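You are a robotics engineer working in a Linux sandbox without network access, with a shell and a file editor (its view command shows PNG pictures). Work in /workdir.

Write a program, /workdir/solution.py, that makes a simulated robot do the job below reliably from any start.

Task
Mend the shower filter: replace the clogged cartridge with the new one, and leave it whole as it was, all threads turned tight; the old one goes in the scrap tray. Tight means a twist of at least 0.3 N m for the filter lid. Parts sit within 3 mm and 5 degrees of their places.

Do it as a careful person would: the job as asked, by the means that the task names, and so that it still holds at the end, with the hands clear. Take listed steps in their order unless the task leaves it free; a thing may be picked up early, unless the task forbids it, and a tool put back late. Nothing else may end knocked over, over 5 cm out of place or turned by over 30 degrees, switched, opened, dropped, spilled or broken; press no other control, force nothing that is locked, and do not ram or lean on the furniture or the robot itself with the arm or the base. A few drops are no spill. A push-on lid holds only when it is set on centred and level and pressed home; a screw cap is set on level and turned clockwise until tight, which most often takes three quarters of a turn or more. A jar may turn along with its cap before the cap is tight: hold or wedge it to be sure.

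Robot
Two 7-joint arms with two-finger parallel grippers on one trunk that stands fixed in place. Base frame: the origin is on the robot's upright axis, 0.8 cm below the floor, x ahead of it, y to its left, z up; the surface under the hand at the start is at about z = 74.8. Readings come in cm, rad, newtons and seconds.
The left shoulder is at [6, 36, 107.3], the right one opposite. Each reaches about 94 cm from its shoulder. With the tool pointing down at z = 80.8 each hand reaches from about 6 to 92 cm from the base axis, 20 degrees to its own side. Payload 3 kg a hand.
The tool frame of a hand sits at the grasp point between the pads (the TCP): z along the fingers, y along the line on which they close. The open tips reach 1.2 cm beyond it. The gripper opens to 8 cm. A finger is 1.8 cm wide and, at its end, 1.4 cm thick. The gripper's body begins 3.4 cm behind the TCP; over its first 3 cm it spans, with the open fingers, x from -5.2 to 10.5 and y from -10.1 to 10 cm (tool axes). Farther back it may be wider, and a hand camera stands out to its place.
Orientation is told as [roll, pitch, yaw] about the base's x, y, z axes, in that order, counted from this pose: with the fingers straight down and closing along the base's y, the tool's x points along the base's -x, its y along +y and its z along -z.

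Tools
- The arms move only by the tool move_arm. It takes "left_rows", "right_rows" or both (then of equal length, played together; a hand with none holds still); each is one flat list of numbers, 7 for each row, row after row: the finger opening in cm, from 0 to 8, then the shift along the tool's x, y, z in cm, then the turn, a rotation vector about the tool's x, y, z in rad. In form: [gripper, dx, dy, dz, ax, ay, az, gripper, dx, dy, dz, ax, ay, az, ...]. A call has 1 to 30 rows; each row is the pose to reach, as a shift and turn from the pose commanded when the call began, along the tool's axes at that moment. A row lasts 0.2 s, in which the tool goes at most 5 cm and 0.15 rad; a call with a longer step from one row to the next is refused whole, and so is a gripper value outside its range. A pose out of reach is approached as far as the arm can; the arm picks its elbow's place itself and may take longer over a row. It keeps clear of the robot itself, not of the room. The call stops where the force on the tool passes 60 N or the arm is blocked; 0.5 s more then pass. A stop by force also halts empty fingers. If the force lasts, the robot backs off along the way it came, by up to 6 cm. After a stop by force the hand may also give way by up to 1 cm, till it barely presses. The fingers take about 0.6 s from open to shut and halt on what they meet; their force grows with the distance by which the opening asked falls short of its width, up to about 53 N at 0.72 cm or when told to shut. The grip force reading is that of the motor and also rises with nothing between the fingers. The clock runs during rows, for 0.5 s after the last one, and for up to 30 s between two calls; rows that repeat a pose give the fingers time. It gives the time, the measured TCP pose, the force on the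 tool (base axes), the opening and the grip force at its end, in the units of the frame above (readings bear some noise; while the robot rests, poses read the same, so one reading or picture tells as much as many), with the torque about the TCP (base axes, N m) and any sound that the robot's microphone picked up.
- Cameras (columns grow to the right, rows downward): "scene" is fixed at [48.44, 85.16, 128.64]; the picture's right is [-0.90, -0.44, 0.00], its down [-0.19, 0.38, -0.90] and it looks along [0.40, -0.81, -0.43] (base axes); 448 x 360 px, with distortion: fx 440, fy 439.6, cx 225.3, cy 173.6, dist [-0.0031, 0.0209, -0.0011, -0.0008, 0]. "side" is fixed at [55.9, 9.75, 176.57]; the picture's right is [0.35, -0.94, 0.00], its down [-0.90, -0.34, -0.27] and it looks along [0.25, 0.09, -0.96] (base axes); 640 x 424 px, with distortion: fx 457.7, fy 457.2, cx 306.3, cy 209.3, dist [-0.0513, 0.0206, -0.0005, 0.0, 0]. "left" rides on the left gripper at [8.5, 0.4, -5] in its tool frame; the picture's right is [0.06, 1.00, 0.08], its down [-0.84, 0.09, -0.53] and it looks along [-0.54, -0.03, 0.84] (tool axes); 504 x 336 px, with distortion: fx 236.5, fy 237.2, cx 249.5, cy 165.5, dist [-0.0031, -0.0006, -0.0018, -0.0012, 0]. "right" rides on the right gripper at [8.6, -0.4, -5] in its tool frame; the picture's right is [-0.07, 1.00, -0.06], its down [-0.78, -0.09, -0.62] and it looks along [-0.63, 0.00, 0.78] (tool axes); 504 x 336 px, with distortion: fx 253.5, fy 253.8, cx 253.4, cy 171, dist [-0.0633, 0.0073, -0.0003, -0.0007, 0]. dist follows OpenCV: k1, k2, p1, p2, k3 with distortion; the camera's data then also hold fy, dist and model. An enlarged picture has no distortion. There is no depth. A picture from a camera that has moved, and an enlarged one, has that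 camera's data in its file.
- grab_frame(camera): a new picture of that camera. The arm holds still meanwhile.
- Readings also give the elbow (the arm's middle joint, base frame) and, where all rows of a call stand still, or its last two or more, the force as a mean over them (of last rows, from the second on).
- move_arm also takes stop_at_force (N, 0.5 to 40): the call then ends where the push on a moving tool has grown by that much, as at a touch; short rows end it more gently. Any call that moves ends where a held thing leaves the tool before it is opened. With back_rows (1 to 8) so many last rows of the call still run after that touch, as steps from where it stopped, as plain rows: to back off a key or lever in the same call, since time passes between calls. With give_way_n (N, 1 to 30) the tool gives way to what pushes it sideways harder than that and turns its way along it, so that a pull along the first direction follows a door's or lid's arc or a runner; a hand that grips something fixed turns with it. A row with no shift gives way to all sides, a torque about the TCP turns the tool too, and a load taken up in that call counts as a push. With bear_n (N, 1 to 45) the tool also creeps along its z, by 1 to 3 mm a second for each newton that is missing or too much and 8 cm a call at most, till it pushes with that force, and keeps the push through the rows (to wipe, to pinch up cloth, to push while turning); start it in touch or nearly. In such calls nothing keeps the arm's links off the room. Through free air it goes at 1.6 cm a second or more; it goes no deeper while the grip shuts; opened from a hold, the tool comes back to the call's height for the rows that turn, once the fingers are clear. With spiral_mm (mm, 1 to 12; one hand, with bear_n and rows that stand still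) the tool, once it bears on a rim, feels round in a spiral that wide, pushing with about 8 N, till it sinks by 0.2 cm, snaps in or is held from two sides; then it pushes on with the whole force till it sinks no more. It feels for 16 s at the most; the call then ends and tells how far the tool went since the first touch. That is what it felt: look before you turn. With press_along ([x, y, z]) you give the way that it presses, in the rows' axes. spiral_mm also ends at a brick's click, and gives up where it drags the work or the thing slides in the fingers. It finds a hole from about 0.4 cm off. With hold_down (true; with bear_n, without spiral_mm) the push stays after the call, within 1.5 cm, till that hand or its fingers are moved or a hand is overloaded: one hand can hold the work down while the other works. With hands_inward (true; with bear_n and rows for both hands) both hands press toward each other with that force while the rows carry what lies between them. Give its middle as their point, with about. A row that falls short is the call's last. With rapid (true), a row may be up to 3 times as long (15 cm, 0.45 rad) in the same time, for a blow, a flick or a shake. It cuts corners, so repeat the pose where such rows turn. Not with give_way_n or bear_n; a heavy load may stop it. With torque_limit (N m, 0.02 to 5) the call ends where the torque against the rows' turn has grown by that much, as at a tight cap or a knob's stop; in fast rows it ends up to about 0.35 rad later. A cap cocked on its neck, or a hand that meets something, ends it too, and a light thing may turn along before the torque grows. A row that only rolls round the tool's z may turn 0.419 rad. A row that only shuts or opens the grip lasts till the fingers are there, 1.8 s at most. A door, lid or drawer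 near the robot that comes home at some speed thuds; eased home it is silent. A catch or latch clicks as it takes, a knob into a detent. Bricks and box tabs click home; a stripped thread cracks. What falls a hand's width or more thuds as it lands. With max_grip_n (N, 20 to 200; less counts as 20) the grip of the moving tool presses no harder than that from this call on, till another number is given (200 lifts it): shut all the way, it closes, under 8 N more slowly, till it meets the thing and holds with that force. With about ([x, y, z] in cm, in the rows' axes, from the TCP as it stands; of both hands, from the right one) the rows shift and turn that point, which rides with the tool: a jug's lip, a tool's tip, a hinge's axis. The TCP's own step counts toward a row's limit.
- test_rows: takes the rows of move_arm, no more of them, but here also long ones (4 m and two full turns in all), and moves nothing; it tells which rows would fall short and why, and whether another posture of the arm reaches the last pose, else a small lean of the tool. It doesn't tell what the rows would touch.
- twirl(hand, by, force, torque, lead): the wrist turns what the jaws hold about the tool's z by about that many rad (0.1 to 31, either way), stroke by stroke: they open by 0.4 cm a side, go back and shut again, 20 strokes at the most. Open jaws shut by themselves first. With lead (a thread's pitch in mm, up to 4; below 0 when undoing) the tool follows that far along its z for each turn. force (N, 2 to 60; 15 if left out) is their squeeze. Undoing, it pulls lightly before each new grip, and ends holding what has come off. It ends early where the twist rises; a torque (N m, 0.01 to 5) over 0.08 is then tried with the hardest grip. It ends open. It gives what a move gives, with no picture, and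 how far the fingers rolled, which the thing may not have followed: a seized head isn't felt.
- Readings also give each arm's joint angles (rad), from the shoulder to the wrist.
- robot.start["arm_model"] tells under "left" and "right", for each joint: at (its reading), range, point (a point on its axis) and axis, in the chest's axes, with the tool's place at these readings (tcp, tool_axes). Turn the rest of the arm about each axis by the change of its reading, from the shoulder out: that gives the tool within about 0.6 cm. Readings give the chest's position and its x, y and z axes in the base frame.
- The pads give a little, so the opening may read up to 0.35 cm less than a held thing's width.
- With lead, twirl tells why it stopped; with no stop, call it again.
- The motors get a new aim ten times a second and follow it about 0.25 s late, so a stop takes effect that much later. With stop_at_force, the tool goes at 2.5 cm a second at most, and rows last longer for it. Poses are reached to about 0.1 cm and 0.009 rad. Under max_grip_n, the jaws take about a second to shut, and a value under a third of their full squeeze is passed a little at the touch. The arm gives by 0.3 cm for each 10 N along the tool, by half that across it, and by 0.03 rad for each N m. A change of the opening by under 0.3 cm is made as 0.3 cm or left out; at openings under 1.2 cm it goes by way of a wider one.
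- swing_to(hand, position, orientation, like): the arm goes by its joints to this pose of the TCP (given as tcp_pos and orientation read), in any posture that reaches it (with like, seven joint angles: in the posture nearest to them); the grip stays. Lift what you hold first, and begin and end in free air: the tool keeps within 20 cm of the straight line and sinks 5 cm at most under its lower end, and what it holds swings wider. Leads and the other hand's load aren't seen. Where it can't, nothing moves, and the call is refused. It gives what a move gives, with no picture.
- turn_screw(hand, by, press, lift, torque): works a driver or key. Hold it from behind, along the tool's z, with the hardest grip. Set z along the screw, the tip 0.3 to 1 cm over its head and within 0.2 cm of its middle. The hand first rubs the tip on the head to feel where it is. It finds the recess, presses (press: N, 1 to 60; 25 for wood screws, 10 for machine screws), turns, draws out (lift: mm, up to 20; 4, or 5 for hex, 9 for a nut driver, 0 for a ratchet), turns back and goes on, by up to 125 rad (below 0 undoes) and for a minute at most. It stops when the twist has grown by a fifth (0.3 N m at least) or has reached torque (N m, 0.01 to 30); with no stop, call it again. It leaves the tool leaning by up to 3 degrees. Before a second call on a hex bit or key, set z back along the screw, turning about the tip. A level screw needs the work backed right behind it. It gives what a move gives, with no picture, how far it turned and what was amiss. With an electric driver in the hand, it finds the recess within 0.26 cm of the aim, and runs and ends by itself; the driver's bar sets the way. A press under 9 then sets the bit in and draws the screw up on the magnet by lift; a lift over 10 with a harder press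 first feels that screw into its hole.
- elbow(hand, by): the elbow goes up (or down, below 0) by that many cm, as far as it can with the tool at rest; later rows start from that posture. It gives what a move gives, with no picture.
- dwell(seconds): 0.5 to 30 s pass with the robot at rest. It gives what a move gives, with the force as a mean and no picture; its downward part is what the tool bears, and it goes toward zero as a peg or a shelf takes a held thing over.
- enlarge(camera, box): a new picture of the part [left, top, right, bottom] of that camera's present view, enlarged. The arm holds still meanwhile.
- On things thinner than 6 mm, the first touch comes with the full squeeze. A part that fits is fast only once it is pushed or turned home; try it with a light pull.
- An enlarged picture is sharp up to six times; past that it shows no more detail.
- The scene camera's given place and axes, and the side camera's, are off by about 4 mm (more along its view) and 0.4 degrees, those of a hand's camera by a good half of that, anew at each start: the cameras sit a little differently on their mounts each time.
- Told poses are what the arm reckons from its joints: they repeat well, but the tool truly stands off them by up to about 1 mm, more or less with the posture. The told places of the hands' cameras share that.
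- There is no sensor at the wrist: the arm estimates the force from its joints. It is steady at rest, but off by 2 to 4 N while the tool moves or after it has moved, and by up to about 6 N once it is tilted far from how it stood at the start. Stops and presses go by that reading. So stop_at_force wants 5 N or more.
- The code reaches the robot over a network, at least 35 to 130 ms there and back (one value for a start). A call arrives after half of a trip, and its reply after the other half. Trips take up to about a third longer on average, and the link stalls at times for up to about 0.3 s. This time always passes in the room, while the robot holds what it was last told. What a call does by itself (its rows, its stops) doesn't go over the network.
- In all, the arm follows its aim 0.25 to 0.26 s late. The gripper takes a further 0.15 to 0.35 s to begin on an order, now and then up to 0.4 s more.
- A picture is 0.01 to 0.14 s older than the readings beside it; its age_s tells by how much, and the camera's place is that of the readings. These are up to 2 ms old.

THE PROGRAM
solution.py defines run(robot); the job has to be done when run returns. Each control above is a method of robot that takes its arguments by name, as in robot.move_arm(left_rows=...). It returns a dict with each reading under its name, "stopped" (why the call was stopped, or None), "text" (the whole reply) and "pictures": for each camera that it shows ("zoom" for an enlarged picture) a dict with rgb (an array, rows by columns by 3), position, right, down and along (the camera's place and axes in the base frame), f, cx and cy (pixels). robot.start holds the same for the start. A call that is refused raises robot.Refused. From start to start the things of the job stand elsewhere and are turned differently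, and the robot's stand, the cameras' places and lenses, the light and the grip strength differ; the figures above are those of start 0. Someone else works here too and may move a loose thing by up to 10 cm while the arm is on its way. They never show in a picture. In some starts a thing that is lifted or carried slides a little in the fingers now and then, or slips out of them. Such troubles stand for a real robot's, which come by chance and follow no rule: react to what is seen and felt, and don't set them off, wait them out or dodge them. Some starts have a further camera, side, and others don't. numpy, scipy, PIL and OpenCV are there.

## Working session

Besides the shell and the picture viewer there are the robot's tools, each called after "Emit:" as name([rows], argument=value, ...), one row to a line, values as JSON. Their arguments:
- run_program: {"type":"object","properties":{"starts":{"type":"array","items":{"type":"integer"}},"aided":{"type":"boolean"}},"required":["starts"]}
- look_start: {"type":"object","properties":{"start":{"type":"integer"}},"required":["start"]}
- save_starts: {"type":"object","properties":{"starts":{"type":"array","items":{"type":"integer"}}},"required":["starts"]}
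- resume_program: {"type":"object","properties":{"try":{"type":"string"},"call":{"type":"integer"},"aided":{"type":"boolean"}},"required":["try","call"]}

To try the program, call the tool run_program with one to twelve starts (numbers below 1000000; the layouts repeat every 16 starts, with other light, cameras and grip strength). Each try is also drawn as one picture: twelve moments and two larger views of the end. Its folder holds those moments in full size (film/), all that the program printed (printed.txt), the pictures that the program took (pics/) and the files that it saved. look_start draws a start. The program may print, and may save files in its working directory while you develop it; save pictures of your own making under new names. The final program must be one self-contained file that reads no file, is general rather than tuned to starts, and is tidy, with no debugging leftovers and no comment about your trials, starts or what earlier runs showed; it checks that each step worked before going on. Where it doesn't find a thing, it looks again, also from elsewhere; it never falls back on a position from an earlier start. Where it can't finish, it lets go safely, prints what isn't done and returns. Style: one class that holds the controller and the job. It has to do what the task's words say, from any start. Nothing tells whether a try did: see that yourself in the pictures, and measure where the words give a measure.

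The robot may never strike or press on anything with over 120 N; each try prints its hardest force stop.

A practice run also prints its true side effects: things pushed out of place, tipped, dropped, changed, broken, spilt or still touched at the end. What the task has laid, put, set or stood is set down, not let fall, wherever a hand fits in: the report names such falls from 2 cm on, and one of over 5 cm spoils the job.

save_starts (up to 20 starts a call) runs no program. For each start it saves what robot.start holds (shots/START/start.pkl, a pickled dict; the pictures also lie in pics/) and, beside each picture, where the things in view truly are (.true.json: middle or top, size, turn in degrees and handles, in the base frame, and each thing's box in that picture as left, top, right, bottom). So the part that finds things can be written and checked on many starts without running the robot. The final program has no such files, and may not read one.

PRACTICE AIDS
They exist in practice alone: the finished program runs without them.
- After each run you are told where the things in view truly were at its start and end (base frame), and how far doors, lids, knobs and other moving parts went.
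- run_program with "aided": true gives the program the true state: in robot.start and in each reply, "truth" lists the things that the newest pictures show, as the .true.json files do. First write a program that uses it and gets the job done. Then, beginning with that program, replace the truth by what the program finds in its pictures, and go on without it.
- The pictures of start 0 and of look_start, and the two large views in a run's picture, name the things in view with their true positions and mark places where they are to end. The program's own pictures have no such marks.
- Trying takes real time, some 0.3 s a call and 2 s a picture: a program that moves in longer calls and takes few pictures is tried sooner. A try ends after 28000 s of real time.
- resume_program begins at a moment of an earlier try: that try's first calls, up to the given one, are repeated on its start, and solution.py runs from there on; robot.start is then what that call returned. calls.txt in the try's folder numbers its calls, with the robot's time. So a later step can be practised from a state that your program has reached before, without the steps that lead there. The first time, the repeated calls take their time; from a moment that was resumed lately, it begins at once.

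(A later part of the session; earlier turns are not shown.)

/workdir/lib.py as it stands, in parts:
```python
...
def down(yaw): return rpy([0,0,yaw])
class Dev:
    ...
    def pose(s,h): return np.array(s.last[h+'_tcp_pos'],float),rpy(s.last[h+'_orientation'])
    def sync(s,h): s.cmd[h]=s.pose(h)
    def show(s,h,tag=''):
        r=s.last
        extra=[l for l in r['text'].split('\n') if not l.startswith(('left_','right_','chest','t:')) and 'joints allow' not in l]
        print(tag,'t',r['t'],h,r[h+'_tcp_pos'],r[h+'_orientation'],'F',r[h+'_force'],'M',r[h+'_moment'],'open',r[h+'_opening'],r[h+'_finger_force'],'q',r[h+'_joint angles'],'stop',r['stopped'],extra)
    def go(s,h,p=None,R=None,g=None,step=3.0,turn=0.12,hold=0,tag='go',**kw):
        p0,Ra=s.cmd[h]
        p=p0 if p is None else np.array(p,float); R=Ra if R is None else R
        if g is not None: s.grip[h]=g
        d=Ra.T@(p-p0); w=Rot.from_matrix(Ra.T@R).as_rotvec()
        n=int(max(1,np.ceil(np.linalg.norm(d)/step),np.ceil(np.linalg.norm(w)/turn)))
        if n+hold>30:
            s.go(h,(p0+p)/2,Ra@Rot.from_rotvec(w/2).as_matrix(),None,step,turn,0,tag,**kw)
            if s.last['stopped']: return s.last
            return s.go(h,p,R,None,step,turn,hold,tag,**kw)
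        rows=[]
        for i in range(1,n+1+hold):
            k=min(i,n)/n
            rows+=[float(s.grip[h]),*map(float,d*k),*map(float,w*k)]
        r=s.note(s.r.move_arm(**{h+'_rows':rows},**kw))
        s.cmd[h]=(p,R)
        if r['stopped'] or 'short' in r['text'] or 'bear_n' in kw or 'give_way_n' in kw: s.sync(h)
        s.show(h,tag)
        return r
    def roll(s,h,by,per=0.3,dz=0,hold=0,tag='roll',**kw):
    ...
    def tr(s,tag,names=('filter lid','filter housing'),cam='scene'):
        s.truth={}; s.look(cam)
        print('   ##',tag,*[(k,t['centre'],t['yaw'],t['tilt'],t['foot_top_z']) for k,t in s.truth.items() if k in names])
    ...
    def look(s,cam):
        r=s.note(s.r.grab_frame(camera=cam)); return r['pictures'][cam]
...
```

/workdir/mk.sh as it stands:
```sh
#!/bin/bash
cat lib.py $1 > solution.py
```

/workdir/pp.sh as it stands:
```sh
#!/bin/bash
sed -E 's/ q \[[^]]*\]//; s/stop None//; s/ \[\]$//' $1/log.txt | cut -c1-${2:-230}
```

View /workdir/v/a.png

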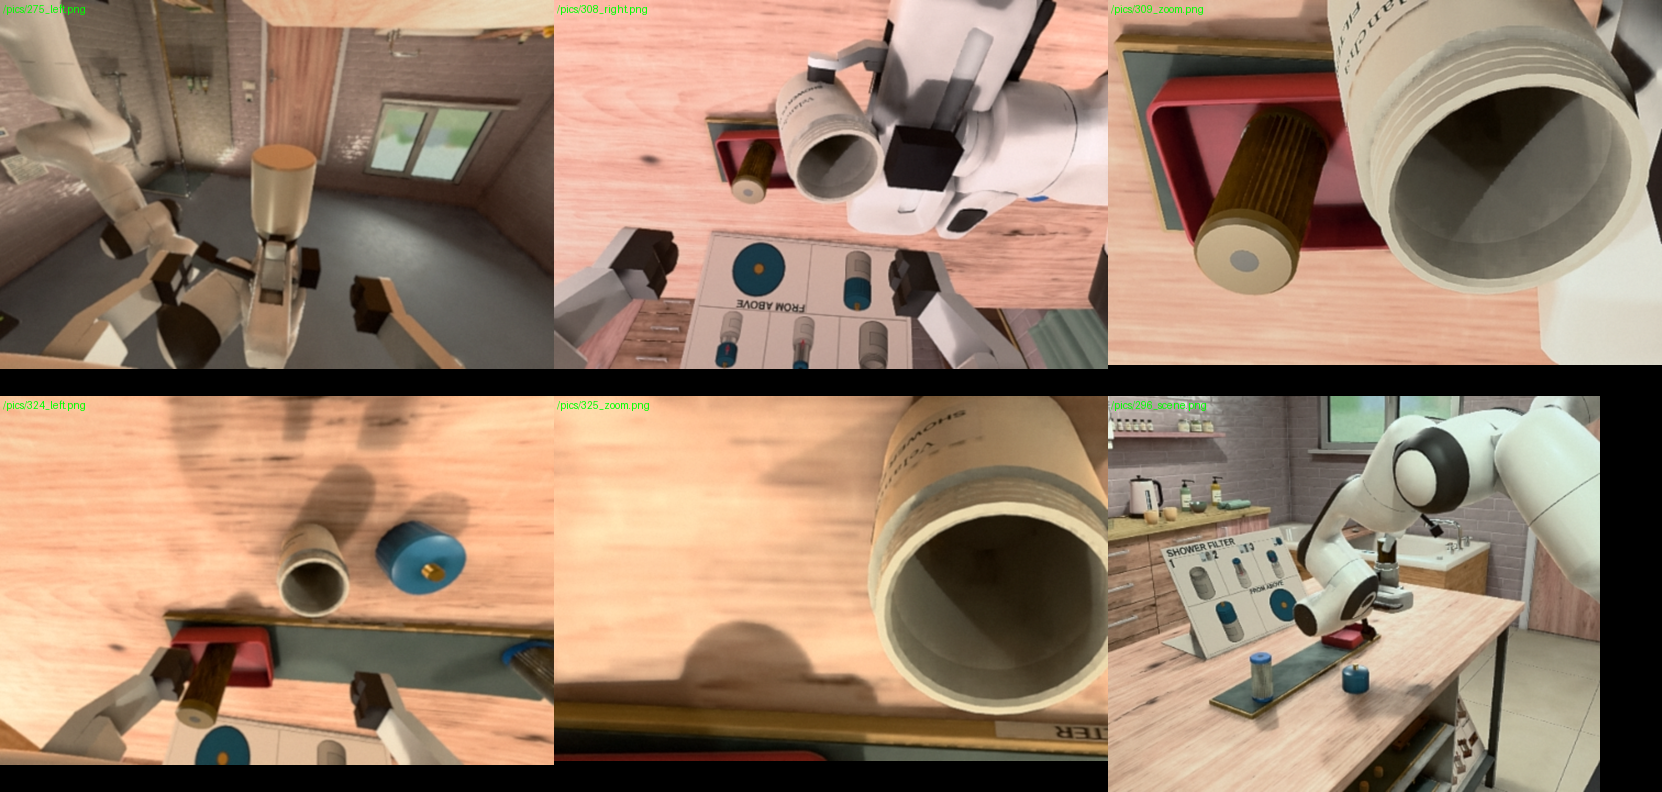

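```bash
cd /workdir && R=runs/010_start12; grep " left " $R/log.txt | grep -v holder | sed -E 's/ F \[.*open/ open/' | head -18 | cut -c1-420
```

```text
go t 271.0 left [65.91, 14.01, 92.64] [0.003, 0.002, 1.105] open 7.98 0.1 q [0.52, 0.442, -0.183, 1.855, 0.105, 0.859, 1.389] stop None []
go t 273.7 left [66.88, 28.01, 102.02] [0.002, -0.007, 0.002] open 7.98 0.0 q [0.241, 0.243, -0.117, 1.89, 0.03, 1.005, 0.112] stop None []
go t 277.9 left [66.91, 19.98, 102.09] [1.637, -1.564, 3.075] open 7.98 0.1 q [-0.216, 0.52, 0.152, 1.871, 1.459, 1.574, -2.391] stop None []
go t 293.9 left [67.07, 11.99, 94.66] [1.853, -1.565, 2.861] open 7.98 0.0 q [-0.119, 0.674, 0.209, 1.827, 1.531, 1.44, -2.496] stop None []
go t 299.3 left [67.05, 0.35, 94.64] [1.617, -1.567, 3.096] open 7.98 0.1 q [0.016, 0.731, 0.3, 1.744, 1.639, 1.265, -2.492] stop None []
go t 301.4 left [67.05, 0.36, 94.63] [1.593, -1.567, 3.121] open 5.7 40.3 q [0.016, 0.731, 0.3, 1.744, 1.639, 1.264, -2.492] stop None []
go t 354.2 left [67.21, 1.27, 93.65] [-0.536, -1.567, -1.021] open 8.02 0.0 q [0.007, 0.744, 0.293, 1.747, 1.639, 1.267, -2.501] stop None []
go t 355.9 left [66.98, 14.8, 93.82] [-0.454, -1.567, -1.103] open 8.02 0.0 q [-0.168, 0.679, 0.208, 1.84, 1.499, 1.457, -2.503] stop None []
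go t 357.4 left [63.91, 25.8, 103.18] [-0.504, -1.562, -1.056] open 8.02 0.1 q [-0.323, 0.435, 0.141, 1.969, 1.389, 1.646, -2.396] stop None []
go t 361.6 left [63.92, 25.77, 103.2] [0.007, 0.0, 0.011] open 8.02 0.1 q [0.052, 0.157, 0.129, 1.972, -0.031, 1.014, 0.209] stop None []
go t 372.9 left [67.28, 1.04, 90.99] [0.008, 0.0, 0.013] open 8.02 0.0 q [0.367, 0.665, 0.192, 1.532, -0.154, 0.963, 0.618] stop None []
go t 375.9 left [76.85, 31.95, 92.78] [0.006, 0.002, 0.011] open 8.02 0.1 q [-0.026, 0.646, 0.105, 1.506, -0.08, 0.995, 0.113] stop None []
go t 376.7 left [76.85, 31.97, 92.78] [0.007, 0.0, 0.012] open 8.02 0.0 q [-0.024, 0.646, 0.103, 1.508, -0.082, 0.993, 0.115] stop None []
go t 380.8 left [76.9, 32.08, 84.1] [0.007, 0.0, 0.012] open 8.02 0.1 q [-0.017, 0.777, 0.091, 1.52, -0.093, 0.848, 0.12] stop None []
go t 382.6 left [76.92, 32.04, 84.2] [0.005, -0.002, 0.011] open 4.6 39.8 q [-0.017, 0.777, 0.091, 1.52, -0.093, 0.848, 0.12] stop None []
go t 384.2 left [76.87, 32.05, 92.32] [0.005, 0.0, 0.012] open 4.6 39.2 q [-0.021, 0.651, 0.098, 1.511, -0.079, 0.983, 0.112] stop None []
go t 388.2 left [67.3, 1.03, 92.07] [0.007, -0.002, 0.012] open 4.6 38.9 q [0.382, 0.646, 0.171, 1.532, -0.133, 0.976, 0.606] stop None []
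go t 389.9 left [67.29, 0.95, 90.87] [0.007, -0.002, 0.01] open 4.52 36.5 q [0.386, 0.665, 0.168, 1.534, -0.134, 0.956, 0.607] stop stopped in row 5 (left hand): the force on the tool changed by as much as was asked; the commanded pose now lies on the row's line, as far along as the tool got ["stopped in row 5 (left hand): the force on the tool changed by as much as was asked; the commanded pose now lies on the row's
```

```bash
cd /workdir && grep -n " 372.9 s" runs/010_start12/calls.txt; python3 - <<'EOF'
s=open('lib.py').read()
s=s.replace("hold=0,tag='go',**kw):\n        p0,Ra","hold=0,tag='go',load=False,**kw):\n        p0,Ra")
s=s.replace("step,turn,0,tag,**kw)","step,turn,0,tag,load,**kw)").replace("step,turn,hold,tag,**kw)","step,turn,hold,tag,load,**kw)")
s=s.replace("if r['stopped'] or 'short' in r['text'] or 'bear_n' in kw or 'give_way_n' in kw: s.sync(h)","if r['stopped'] or not load: s.sync(h)")
open('lib.py','w').write(s)
EOF
cat > e9.py <<'EOF'
def side(s): return Rot.from_euler('x',-s*np.pi/2).as_matrix()@down(-s*np.pi/2)
def run(robot):
    d=Dev(robot); sc=d.look('scene')
    C=('filter housing','new cartridge')
    T=74.8; HB=17.5
    c=np.array([66.9,3.6])
    h='left'; o='right'; n=np.array([77.1,31.0]); top=85.6
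    d.go(h,[*n,top+8],down(0))
    d.go(h,[*n,top-0.7],step=1.5,stop_at_force=8)
    d.go(h,g=0,hold=2,max_grip_n=200)
    d.go(h,[*n,top+7.5],step=2); d.go(h,[*c,top+7.5],step=2)
    d.tr('over',C)
    d.go(h,[*c,83.5],step=0.4,stop_at_force=8); d.tr('in',C)
    for k in range(12):
        r=d.go(h,d.cmd[h][0]-[0,0,0.4],hold=2,load=True)
        if r['left_force'][2]>42: break
    d.tr('pushed',C)
    d.go(h,[*c,d.pose(h)[0][2]],step=0.3,hold=2)
    d.go(h,g=8,hold=2); d.tr('free',C)
    d.go(h,[*c,92])
    l=np.array([65.8,13.6]); g=74.8+5.8-2.7
    d.go(h,[*l,88],down(1.1)); d.tr('lid'); l=np.array(d.truth['filter lid']['centre'][:2]); d.go(h,[*l,88],down(1.1)); d.go(h,[*l,g],step=1.5,stop_at_force=8)
    d.go(h,g=0,hold=2,max_grip_n=25)
    d.go(h,[*l,90]); d.go(h,[*c,90]); d.go(h,[*c,84],step=0.3,stop_at_force=6); d.tr('lid on')
    for k in range(4):
        p=d.cmd[h][0]; d.go(h,p-[0,0,0.6],load=True)
        for j in range(4):
            d.roll(h,1.2,0.25,dz=0.057); d.tr('stroke')
        d.go(h,d.cmd[h][0]+[0,0,0.6])
        if k==3: break
        d.go(h,g=8,hold=1); d.roll(h,-4.8,0.4); d.go(h,[*c,d.cmd[h][0][2]]); d.go(h,g=0,hold=2)
    d.go(h,g=8,hold=1); d.roll(h,-2.5,0.4); d.go(h,[*c,d.cmd[h][0][2]],down(0.3)); d.go(h,g=0,hold=2,max_grip_n=200)
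    d.go(o,[67,-28,102],down(0)); d.go(o,[67,-20,102],side(-1)); zh=T+HB+1.7
    d.go(h,d.cmd[h][0]+[0,0,HB],step=2)
    d.go(o,[c[0],c[1]-12,zh],side(-1)); d.go(o,[c[0],c[1]-0.3,zh],side(-1),step=1.5,stop_at_force=8); d.go(o,g=0,hold=2,max_grip_n=200)
    d.tr('held')
    for k in range(14):
        d.roll(h,0.03,0.015,hold=2); d.show(o,'    holder')
        if k%3==2: d.tr('tight')
EOF
./mk.sh e9.py
```

```text
279:279 372.9 s move_arm
```

Emit:
resume_program(try="010_start12", call=279, aided=true)

```text
start 12: the program ran to its end; ended at 530 s after 111 calls; force stops 0; side effects: filter housing was pushed out of place; filter housing is still touched; filter new is still touched; picture: runs/011_start12/film.png
truly, at the start (base frame, cm): new cartridge middle [77.1, 31.0, 80.8], turned 141.0 degrees; filter lid middle [79.7, 14.2, 85.8], turned -74.0 degrees; scrap tray top [83.2, -5.8, 76.4], turned 100.0 degrees; filter housing middle [79.7, 14.2, 80.1], turned -74.0 degrees
truly, at the end (base frame, cm): new cartridge middle [66.9, 3.6, 97.9], turned -89.0 degrees; filter lid middle [61.6, 22.0, 77.7], turned -60.0 degrees; clogged cartridge middle [82.5, -6.5, 81.2], turned -37.0 degrees; scrap tray top [83.2, -5.8, 76.4], turned 100.0 degrees; filter housing middle [66.8, 3.6, 96.4], turned 131.0 degrees; shower filter kit board middle [82.0, 11.6, 75.5], turned -85.0 degrees; scrap tray middle [83.2, -5.8, 77.5], turned 100.0 degrees; dowel cap middle [64.0, 6.6, 50.0], turned -85.0 degrees
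```

```bash
cd /workdir && R=$(ls -d runs/*/ | tail -1); ./pp.sh $R 400 | sed -E "s/filter //g; s/stop stopped.*/STOP/; s/ cartridge//g; s/ t [0-9.]+//; s/\] \[[-0-9., ]+, ([-0-9.]+)\] F/] \1 F/" | grep -v "open [78]\.[09]" | grep -v "^roll.*open [0-9.]* 2[0-9]" | cut -c1-150
```

```text
go left [77.11, 30.94, 84.93] -0.003 F [-0.3, 0.0, -2.1] M [0.12, 0.05, 0.24] open 4.33 39.9 
go left [77.16, 31.01, 93.0] -0.003 F [-0.6, -0.6, -2.6] M [0.03, -0.17, 0.01] open 4.33 40.3 
go left [66.98, 3.66, 93.24] -0.004 F [-1.0, 0.7, -2.1] M [0.0, -0.22, -0.15] open 4.29 40.2 
   ## over ('new', [66.9, 3.6, 89.2], 141.0, 1, [84.4, 93.9]) ('housing', [66.9, 3.6, 78.9], -27.0, 0, [74.8, 82.9])
go left [66.86, 3.53, 84.5] -0.004 F [-0.6, 1.0, 0.3] M [-0.06, -0.2, 0.27] open 4.29 40.4 STOP
   ## in ('new', [66.8, 3.5, 80.4], 141.0, 1, [75.7, 85.2]) ('housing', [66.9, 3.5, 78.9], -27.0, 0, [74.8, 82.9])
go left [66.9, 3.51, 84.5] -0.004 F [-2.3, 2.1, 7.2] M [-0.05, -0.15, 0.25] open 4.29 39.8 
go left [66.91, 3.53, 84.49] -0.003 F [-3.8, 2.7, 14.2] M [-0.01, -0.06, 0.27] open 4.29 39.9 
go left [66.97, 3.49, 84.5] -0.003 F [-5.1, 3.5, 21.0] M [-0.02, -0.01, 0.19] open 4.29 40.0 
go left [67.01, 3.46, 84.49] -0.004 F [-6.0, 4.9, 27.7] M [0.1, 0.23, 0.14] open 4.29 39.6 
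go left [67.01, 3.44, 84.48] -0.003 F [-8.1, 6.0, 34.4] M [0.11, 0.3, 0.13] open 4.29 39.7 
go left [67.17, 3.36, 84.49] -0.004 F [-9.1, 6.4, 41.5] M [0.05, 0.32, 0.27] open 4.29 40.0 
go left [67.2, 3.34, 84.48] -0.003 F [-9.4, 6.6, 48.5] M [0.16, 0.35, 0.26] open 4.29 40.7 
   ## pushed ('new', [67.2, 3.3, 80.4], 141.0, 0, [75.7, 85.2]) ('housing', [67.2, 3.4, 78.9], -26.0, 0, [74.8, 82.9])
go left [66.82, 3.6, 84.5] -0.003 F [-0.3, 0.2, -0.6] M [0.11, -0.19, 0.23] open 4.29 39.4 
   ## free ('new', [66.7, 3.6, 80.4], 142.0, 0, [75.7, 85.2]) ('housing', [66.8, 3.6, 78.9], -26.0, 0, [74.8, 82.9])
   ## lid ('lid', [65.8, 13.6, 77.7], -59.0, 0, [74.8, 80.6]) ('housing', [66.8, 3.6, 78.9], -26.0, 0, [74.8, 82.9])
go left [65.78, 13.6, 77.87] 1.1 F [-0.8, -0.6, -0.7] M [0.07, -0.01, 0.13] open 0.0 31.0 
go left [65.73, 13.54, 90.0] 1.1 F [-1.3, -0.1, -1.7] M [0.02, -0.23, -0.01] open 0.0 30.8 
go left [66.88, 3.64, 89.95] 1.1 F [-1.5, -0.4, -0.9] M [0.04, 0.01, 0.21] open 0.0 30.9 
go left [66.97, 3.56, 86.37] 1.1 F [-0.7, 0.5, -1.0] M [0.1, -0.13, 0.23] open 0.0 30.3 STOP
   ## lid on ('lid', [61.6, 22.0, 77.7], -60.0, 0, [74.8, 80.6]) ('housing', [66.8, 3.6, 78.9], -26.0, 0, [74.8, 82.9])
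go left [66.98, 3.56, 86.37] 1.1 F [-3.5, 1.0, 9.3] M [0.12, -0.06, 0.17] open 0.0 31.3 
roll left [67.09, 3.35, 86.37] -0.1 F [-0.6, -2.7, 10.1] M [-0.14, -0.12, -0.06] open 0.0 30.4 
   ## stroke ('lid', [61.6, 22.0, 77.7], -60.0, 0, [74.8, 80.6]) ('housing', [66.8, 3.6, 78.9], -38.0, 0, [74.8, 82.9])
roll left [67.01, 3.39, 86.38] -1.302 F [-2.8, -1.7, 10.8] M [0.03, -0.09, 0.04] open 0.0 31.2 
   ## stroke ('lid', [61.6, 22.0, 77.7], -60.0, 0, [74.8, 80.6]) ('housing', [66.9, 4.3, 78.9], -66.0, 0, [74.8, 82.9])
roll left [67.0, 3.37, 86.37] -2.501 F [-2.9, -0.6, 13.7] M [0.06, 0.13, 0.01] open 0.0 30.9 
   ## stroke ('lid', [61.6, 22.0, 77.7], -60.0, 0, [74.8, 80.6]) ('housing', [67.6, 4.5, 78.9], -88.0, 0, [74.8, 82.9])
roll left [67.02, 3.42, 86.37] 2.583 F [-1.7, -0.4, 12.2] M [0.05, -0.28, -0.03] open 0.0 30.6 
   ## stroke ('lid', [61.6, 22.0, 77.7], -60.0, 0, [74.8, 80.6]) ('housing', [68.5, 4.0, 78.9], -124.0, 0, [74.8, 82.9])
go left [66.98, 3.44, 86.38] 2.585 F [0.7, -1.2, 3.7] M [-0.07, -0.37, 0.06] open 0.0 31.3 
go left [66.83, 3.66, 86.1] 1.098 F [-0.5, -0.7, -0.5] M [0.17, 0.05, -0.03] open 4.1 22.6 
go left [66.86, 3.62, 86.07] 1.102 F [-1.1, -1.0, 9.6] M [0.2, 0.16, 0.08] open 4.1 22.2 
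   ## stroke ('lid', [61.6, 22.0, 77.7], -60.0, 0, [74.8, 80.6]) ('housing', [68.4, 3.6, 78.9], 167.0, 0, [74.8, 82.9])
   ## stroke ('lid', [61.6, 22.0, 77.7], -60.0, 0, [74.8, 80.6]) ('housing', [67.5, 2.4, 78.9], 99.0, 0, [74.8, 82.9])
   ## stroke ('lid', [61.6, 22.0, 77.7], -60.0, 0, [74.8, 80.6]) ('housing', [65.9, 2.6, 78.9], 30.0, 0, [74.8, 82.9])
   ## stroke ('lid', [61.6, 22.0, 77.7], -60.0, 0, [74.8, 80.6]) ('housing', [65.7, 4.2, 78.9], -38.0, 0, [74.8, 82.9])
go left [66.81, 3.69, 85.95] 2.585 F [-0.7, -1.3, 2.1] M [0.02, -0.18, 0.03] open 4.07 21.1 
go left [66.89, 3.61, 85.87] 1.103 F [-0.7, -0.2, -0.7] M [-0.02, -0.05, 0.04] open 4.29 22.9 
go left [66.98, 3.56, 85.86] 1.103 F [-2.4, 1.1, 8.5] M [-0.01, -0.03, 0.06] open 4.29 22.9 
   ## stroke ('lid', [61.6, 22.0, 77.7], -60.0, 0, [74.8, 80.6]) ('housing', [67.2, 3.5, 78.9], -109.0, 0, [74.8, 82.9])
   ## stroke ('lid', [61.6, 22.0, 77.7], -60.0, 0, [74.8, 80.6]) ('housing', [67.1, 3.4, 78.9], -177.0, 0, [74.8, 82.9])
   ## stroke ('lid', [61.6, 22.0, 77.7], -60.0, 0, [74.8, 80.6]) ('housing', [67.0, 3.5, 78.9], 113.0, 0, [74.8, 82.9])
   ## stroke ('lid', [61.6, 22.0, 77.7], -60.0, 0, [74.8, 80.6]) ('housing', [67.1, 3.5, 78.9], 45.0, 0, [74.8, 82.9])
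go left [67.03, 3.55, 85.84] 2.583 F [-0.6, -2.0, 1.4] M [-0.11, -0.06, 0.1] open 4.29 22.7 
go left [66.94, 3.6, 85.66] 1.102 F [0.0, -0.1, -0.9] M [-0.05, -0.15, 0.1] open 4.26 23.2 
go left [66.98, 3.57, 85.68] 1.102 F [-1.9, 1.0, 8.6] M [-0.01, -0.2, 0.15] open 4.26 23.2 
   ## stroke ('lid', [61.6, 22.0, 77.7], -60.0, 0, [74.8, 80.6]) ('housing', [67.2, 3.4, 78.9], -24.0, 0, [74.8, 82.9])
   ## stroke ('lid', [61.6, 22.0, 77.7], -60.0, 0, [74.8, 80.6]) ('housing', [67.0, 3.4, 78.9], -93.0, 0, [74.8, 82.9])
   ## stroke ('lid', [61.6, 22.0, 77.7], -60.0, 0, [74.8, 80.6]) ('housing', [67.0, 3.5, 78.9], -161.0, 0, [74.8, 82.9])
   ## stroke ('lid', [61.6, 22.0, 77.7], -60.0, 0, [74.8, 80.6]) ('housing', [67.1, 3.6, 78.9], 130.0, 0, [74.8, 82.9])
go left [66.95, 3.54, 85.61] 2.588 F [-0.4, -1.5, 1.7] M [-0.04, -0.04, -0.01] open 4.26 23.1 
go left [66.87, 3.55, 85.41] 0.299 F [-1.8, -0.6, -0.4] M [0.07, -0.12, 0.1] open 4.29 39.0 
go left [66.83, 3.59, 102.93] 0.299 F [-0.7, -0.1, -2.6] M [0.01, -0.16, -0.2] open 4.29 39.1 
go right [66.84, 3.3, 93.94] -2.087 F [1.3, -1.3, 2.0] M [0.17, 0.14, 0.02] open 5.7 40.2 
   ## held ('lid', [61.6, 22.0, 77.7], -60.0, 0, [74.8, 80.6]) ('housing', [66.8, 3.6, 96.4], 131.0, 1, [92.3, 100.5])
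roll left [66.84, 3.59, 102.9] 0.273 F [-1.0, -0.1, -2.4] M [0.01, -0.2, 0.23] open 4.29 38.8 
    holder right [66.84, 3.3, 93.93] -1.956 F [1.4, -0.9, 1.4] M [0.2, 0.19, 0.03] open 5.7 39.5 
roll left [66.85, 3.6, 102.9] 0.239 F [-0.7, -0.3, -2.2] M [0.2, -0.19, 0.28] open 4.29 39.1 
    holder right [66.84, 3.3, 93.92] -1.822 F [1.2, -1.0, 1.4] M [0.18, 0.18, 0.0] open 5.7 40.0 
roll left [66.86, 3.61, 102.91] 0.208 F [-1.0, -0.1, -2.3] M [0.09, -0.33, 0.18] open 4.29 39.4 
    holder right [66.84, 3.3, 93.93] -1.73 F [1.3, -0.8, 1.2] M [0.22, 0.23, 0.08] open 5.7 39.4 
   ## tight ('lid', [61.6, 22.0, 77.7], -60.0, 0, [74.8, 80.6]) ('housing', [66.8, 3.6, 96.4], 131.0, 1, [92.3, 100.5])
roll left [66.86, 3.63, 102.91] 0.177 F [-1.4, 0.0, -2.0] M [-0.05, -0.15, 0.03] open 4.29 38.8 
    holder right [66.84, 3.29, 93.92] -1.801 F [2.0, -2.8, -0.2] M [0.31, 0.14, 0.08] open 5.7 39.9 
roll left [66.86, 3.63, 102.92] 0.15 F [-1.8, 0.2, -1.6] M [0.06, -0.39, 0.08] open 4.29 39.1 
    holder right [66.84, 3.3, 93.93] -1.827 F [3.1, -3.9, -1.1] M [0.35, 0.16, 0.16] open 5.7 39.8 
roll left [66.87, 3.63, 102.9] 0.124 F [-1.7, -0.1, -1.1] M [0.08, -0.25, 0.12] open 4.29 38.7 
    holder right [66.84, 3.3, 93.92] -1.709 F [3.0, -3.9, -1.1] M [0.36, 0.16, 0.11] open 5.7 40.4 
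   ## tight ('lid', [61.6, 22.0, 77.7], -60.0, 0, [74.8, 80.6]) ('housing', [66.8, 3.6, 96.3], 131.0, 1, [92.2, 100.4])
roll left [66.88, 3.64, 102.9] 0.091 F [-2.2, 0.6, -0.7] M [0.04, -0.27, 0.21] open 4.29 38.9 
    holder right [66.84, 3.3, 93.91] -1.738 F [3.0, -3.8, -1.1] M [0.34, 0.15, 0.05] open 5.7 40.2 
roll left [66.88, 3.64, 102.94] 0.063 F [-2.3, 0.7, -2.3] M [-0.02, -0.25, 0.07] open 4.29 39.3 
    holder right [66.84, 3.31, 93.96] -2.061 F [2.1, -2.3, -0.2] M [0.32, 0.15, 0.06] open 5.7 39.5 
roll left [66.89, 3.61, 102.91] 0.026 F [-1.7, 0.3, -1.6] M [-0.15, -0.07, 0.21] open 4.29 38.8 
    holder right [66.83, 3.3, 93.92] -1.726 F [3.0, -2.1, 0.4] M [0.26, 0.14, 0.25] open 5.7 40.0 
   ## tight ('lid', [61.6, 22.0, 77.7], -60.0, 0, [74.8, 80.6]) ('housing', [66.8, 3.6, 96.3], 131.0, 1, [92.2, 100.4])
roll left [66.89, 3.6, 102.96] -0.005 F [-0.8, 0.2, -1.7] M [0.11, -0.13, 0.12] open 4.29 38.4 
    holder right [66.84, 3.3, 93.93] -1.862 F [3.0, -2.1, 0.4] M [0.27, 0.14, 0.25] open 5.7 39.5 
roll left [66.89, 3.6, 102.94] -0.03 F [-0.9, 0.9, -1.9] M [-0.06, -0.08, 0.04] open 4.29 38.9 
    holder right [66.84, 3.3, 93.92] -1.48 F [3.3, -2.2, 0.4] M [0.27, 0.16, 0.25] open 5.7 40.3 
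roll left [66.89, 3.6, 102.92] -0.058 F [-0.9, 0.3, -1.7] M [-0.05, -0.1, 0.1] open 4.29 38.8 
    holder right [66.84, 3.29, 93.92] -1.555 F [2.7, -2.4, 0.4] M [0.3, 0.16, 0.02] open 5.7 40.1 
   ## tight ('lid', [61.6, 22.0, 77.7], -60.0, 0, [74.8, 80.6]) ('housing', [66.8, 3.6, 96.3], 131.0, 1, [92.2, 100.5])
roll left [66.89, 3.61, 102.92] -0.088 F [-1.0, 0.1, -0.9] M [-0.03, -0.09, 0.27] open 4.29 39.3 
    holder right [66.85, 3.29, 93.92] -1.433 F [2.8, -2.4, 0.5] M [0.28, 0.17, 0.01] open 5.7 39.9 
roll left [66.88, 3.61, 102.93] -0.117 F [-1.5, 0.4, -1.6] M [-0.04, -0.05, 0.24] open 4.29 38.4 
    holder right [66.84, 3.29, 93.93] -1.552 F [0.8, -2.3, -1.4] M [0.48, 0.27, -0.08] open 5.7 40.2 
```

```bash
cd /workdir; ls; cat lib.py; cat mk.sh pp.sh mont.py; ls runs; cat e9.py
```

```text
e1.py
e2.py
e3.py
e4.py
e5.py
e6.py
e7.py
e8.py
e9.py
lib.py
mk.sh
mont.py
ortho.py
pics
pp.sh
runs
shots
solution.py
start0
v
import numpy as np, cv2, json
_log=open('log.txt','w')
def print(*a):
    _log.write(' '.join(map(str,a))+'\n'); _log.flush()
from scipy.spatial.transform import Rotation as Rot
R0=np.diag([-1.,1.,-1.])
def rpy(o): return Rot.from_euler('xyz',o).as_matrix()@R0
def to_rpy(R): return Rot.from_matrix(R@R0).as_euler('xyz')
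def down(yaw): return rpy([0,0,yaw])
class Dev:
    def __init__(s,robot):
        s.r=robot; s.last=robot.start; s.truth={}
        s.cmd={}; s.grip={}
        s.note(robot.start)
        for h in('left','right'):
            s.sync(h); s.grip[h]=8.0 if robot.start[h+'_finger_force']<3 else 0.0
    def note(s,r):
        if 'left_tcp_pos' in r: s.last=r
        for t in r.get('truth',[]) or []:
            s.truth[t['name']+('_top' if 'top' in t else '')]=t
        return r
    def pose(s,h): return np.array(s.last[h+'_tcp_pos'],float),rpy(s.last[h+'_orientation'])
    def sync(s,h): s.cmd[h]=s.pose(h)
    def show(s,h,tag=''):
        r=s.last
        extra=[l for l in r['text'].split('\n') if not l.startswith(('left_','right_','chest','t:')) and 'joints allow' not in l]
        print(tag,'t',r['t'],h,r[h+'_tcp_pos'],r[h+'_orientation'],'F',r[h+'_force'],'M',r[h+'_moment'],'open',r[h+'_opening'],r[h+'_finger_force'],'q',r[h+'_joint angles'],'stop',r['stopped'],extra)
    def go(s,h,p=None,R=None,g=None,step=3.0,turn=0.12,hold=0,tag='go',load=False,**kw):
        p0,Ra=s.cmd[h]
        p=p0 if p is None else np.array(p,float); R=Ra if R is None else R
        if g is not None: s.grip[h]=g
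        d=Ra.T@(p-p0); w=Rot.from_matrix(Ra.T@R).as_rotvec()
        n=int(max(1,np.ceil(np.linalg.norm(d)/step),np.ceil(np.linalg.norm(w)/turn)))
        if n+hold>30:
            s.go(h,(p0+p)/2,Ra@Rot.from_rotvec(w/2).as_matrix(),None,step,turn,0,tag,load,**kw)
            if s.last['stopped']: return s.last
            return s.go(h,p,R,None,step,turn,hold,tag,load,**kw)
        rows=[]
        for i in range(1,n+1+hold):
            k=min(i,n)/n
            rows+=[float(s.grip[h]),*map(float,d*k),*map(float,w*k)]
        r=s.note(s.r.move_arm(**{h+'_rows':rows},**kw))
        s.cmd[h]=(p,R)
        if r['stopped'] or not load: s.sync(h)
        s.show(h,tag)
        return r
    def roll(s,h,by,per=0.3,dz=0,hold=0,tag='roll',**kw):
        n=int(np.ceil(abs(by)/per)); rows=[]
        for i in range(1,n+1+hold):
            k=min(i,n)/n; rows+=[float(s.grip[h]),0,0,dz*k,0,0,by*k]
        p,R=s.cmd[h]
        r=s.note(s.r.move_arm(**{h+'_rows':rows},**kw))
        s.cmd[h]=(p+R[:,2]*dz,R@Rot.from_rotvec([0,0,by]).as_matrix())
        if r['stopped'] or 'bear_n' in kw: s.sync(h)
        s.show(h,tag); return r
    def tr(s,tag,names=('filter lid','filter housing'),cam='scene'):
        s.truth={}; s.look(cam)
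        print('   ##',tag,*[(k,t['centre'],t['yaw'],t['tilt'],t['foot_top_z']) for k,t in s.truth.items() if k in names])
    def call(s,name,h,**kw):
        r=s.note(getattr(s.r,name)(hand=h,**kw)); s.sync(h); s.show(h,name); return r
    def look(s,cam):
        r=s.note(s.r.grab_frame(camera=cam)); return r['pictures'][cam]
    def zoom(s,cam,pic,P,half):
        d=np.array(P)-pic['position']; z=d@pic['along']
        u=pic['cx']+pic['f']*(d@pic['right'])/z; v=pic['cy']+pic['f']*(d@pic['down'])/z
        H,W=pic['rgb'].shape[:2]; a=half*pic['f']/z; b=a*H/W
        box=[max(0,u-a),max(0,v-b),min(W,u+a),min(H,v+b)]
        return s.note(s.r.enlarge(camera=cam,box=[int(x) for x in box]))['pictures']['zoom']
    def tell(s):
        for k,t in s.truth.items(): print('   ',k,t.get('centre',t.get('top')),t['yaw'],t.get('tilt'),t.get('foot_top_z'),t['size'])
#!/bin/bash
cat lib.py $1 > solution.py
#!/bin/bash
sed -E 's/ q \[[^]]*\]//; s/stop None//; s/ \[\]$//' $1/log.txt | cut -c1-${2:-230}
import sys
from PIL import Image, ImageDraw
def mont(files,out,cols=3,scale=1.0):
    ims=[Image.open(f).convert('RGB') for f in files]
    w=int(max(i.size[0] for i in ims)*scale); h=int(max(i.size[1] for i in ims)*scale)
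    rows=(len(ims)+cols-1)//cols
    M=Image.new('RGB',(w*cols,h*rows))
    d=ImageDraw.Draw(M)
    for i,(im,f) in enumerate(zip(ims,files)):
        im=im.resize((int(im.size[0]*scale),int(im.size[1]*scale)),Image.LANCZOS)
        M.paste(im,((i%cols)*w,(i//cols)*h))
        d.text(((i%cols)*w+3,(i//cols)*h+3),'/'.join(f.split('/')[-3:]),fill=(0,255,0))
    M.save(out)
if __name__=='__main__':
    mont(sys.argv[4:],sys.argv[1],int(sys.argv[2]),float(sys.argv[3]))
002_start0
003_start0
004_start12
004_start14
004_start3
005_start12
006_start12
007_start12
008_start12
009_start12
010_start12
011_start12
def side(s): return Rot.from_euler('x',-s*np.pi/2).as_matrix()@down(-s*np.pi/2)
def run(robot):
    d=Dev(robot); sc=d.look('scene')
    C=('filter housing','new cartridge')
    T=74.8; HB=17.5
    c=np.array([66.9,3.6])
    h='left'; o='right'; n=np.array([77.1,31.0]); top=85.6
    d.go(h,[*n,top+8],down(0))
    d.go(h,[*n,top-0.7],step=1.5,stop_at_force=8)
    d.go(h,g=0,hold=2,max_grip_n=200)
    d.go(h,[*n,top+7.5],step=2); d.go(h,[*c,top+7.5],step=2)
    d.tr('over',C)
    d.go(h,[*c,83.5],step=0.4,stop_at_force=8); d.tr('in',C)
    for k in range(12):
        r=d.go(h,d.cmd[h][0]-[0,0,0.4],hold=2,load=True)
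        if r['left_force'][2]>42: break
    d.tr('pushed',C)
    d.go(h,[*c,d.pose(h)[0][2]],step=0.3,hold=2)
    d.go(h,g=8,hold=2); d.tr('free',C)
    d.go(h,[*c,92])
    l=np.array([65.8,13.6]); g=74.8+5.8-2.7
    d.go(h,[*l,88],down(1.1)); d.tr('lid'); l=np.array(d.truth['filter lid']['centre'][:2]); d.go(h,[*l,88],down(1.1)); d.go(h,[*l,g],step=1.5,stop_at_force=8)
    d.go(h,g=0,hold=2,max_grip_n=25)
    d.go(h,[*l,90]); d.go(h,[*c,90]); d.go(h,[*c,84],step=0.3,stop_at_force=6); d.tr('lid on')
    for k in range(4):
        p=d.cmd[h][0]; d.go(h,p-[0,0,0.6],load=True)
        for j in range(4):
            d.roll(h,1.2,0.25,dz=0.057); d.tr('stroke')
        d.go(h,d.cmd[h][0]+[0,0,0.6])
        if k==3: break
        d.go(h,g=8,hold=1); d.roll(h,-4.8,0.4); d.go(h,[*c,d.cmd[h][0][2]]); d.go(h,g=0,hold=2)
    d.go(h,g=8,hold=1); d.roll(h,-2.5,0.4); d.go(h,[*c,d.cmd[h][0][2]],down(0.3)); d.go(h,g=0,hold=2,max_grip_n=200)
    d.go(o,[67,-28,102],down(0)); d.go(o,[67,-20,102],side(-1)); zh=T+HB+1.7
    d.go(h,d.cmd[h][0]+[0,0,HB],step=2)
    d.go(o,[c[0],c[1]-12,zh],side(-1)); d.go(o,[c[0],c[1]-0.3,zh],side(-1),step=1.5,stop_at_force=8); d.go(o,g=0,hold=2,max_grip_n=200)
    d.tr('held')
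    for k in range(14):
        d.roll(h,0.03,0.015,hold=2); d.show(o,'    holder')
        if k%3==2: d.tr('tight')
```

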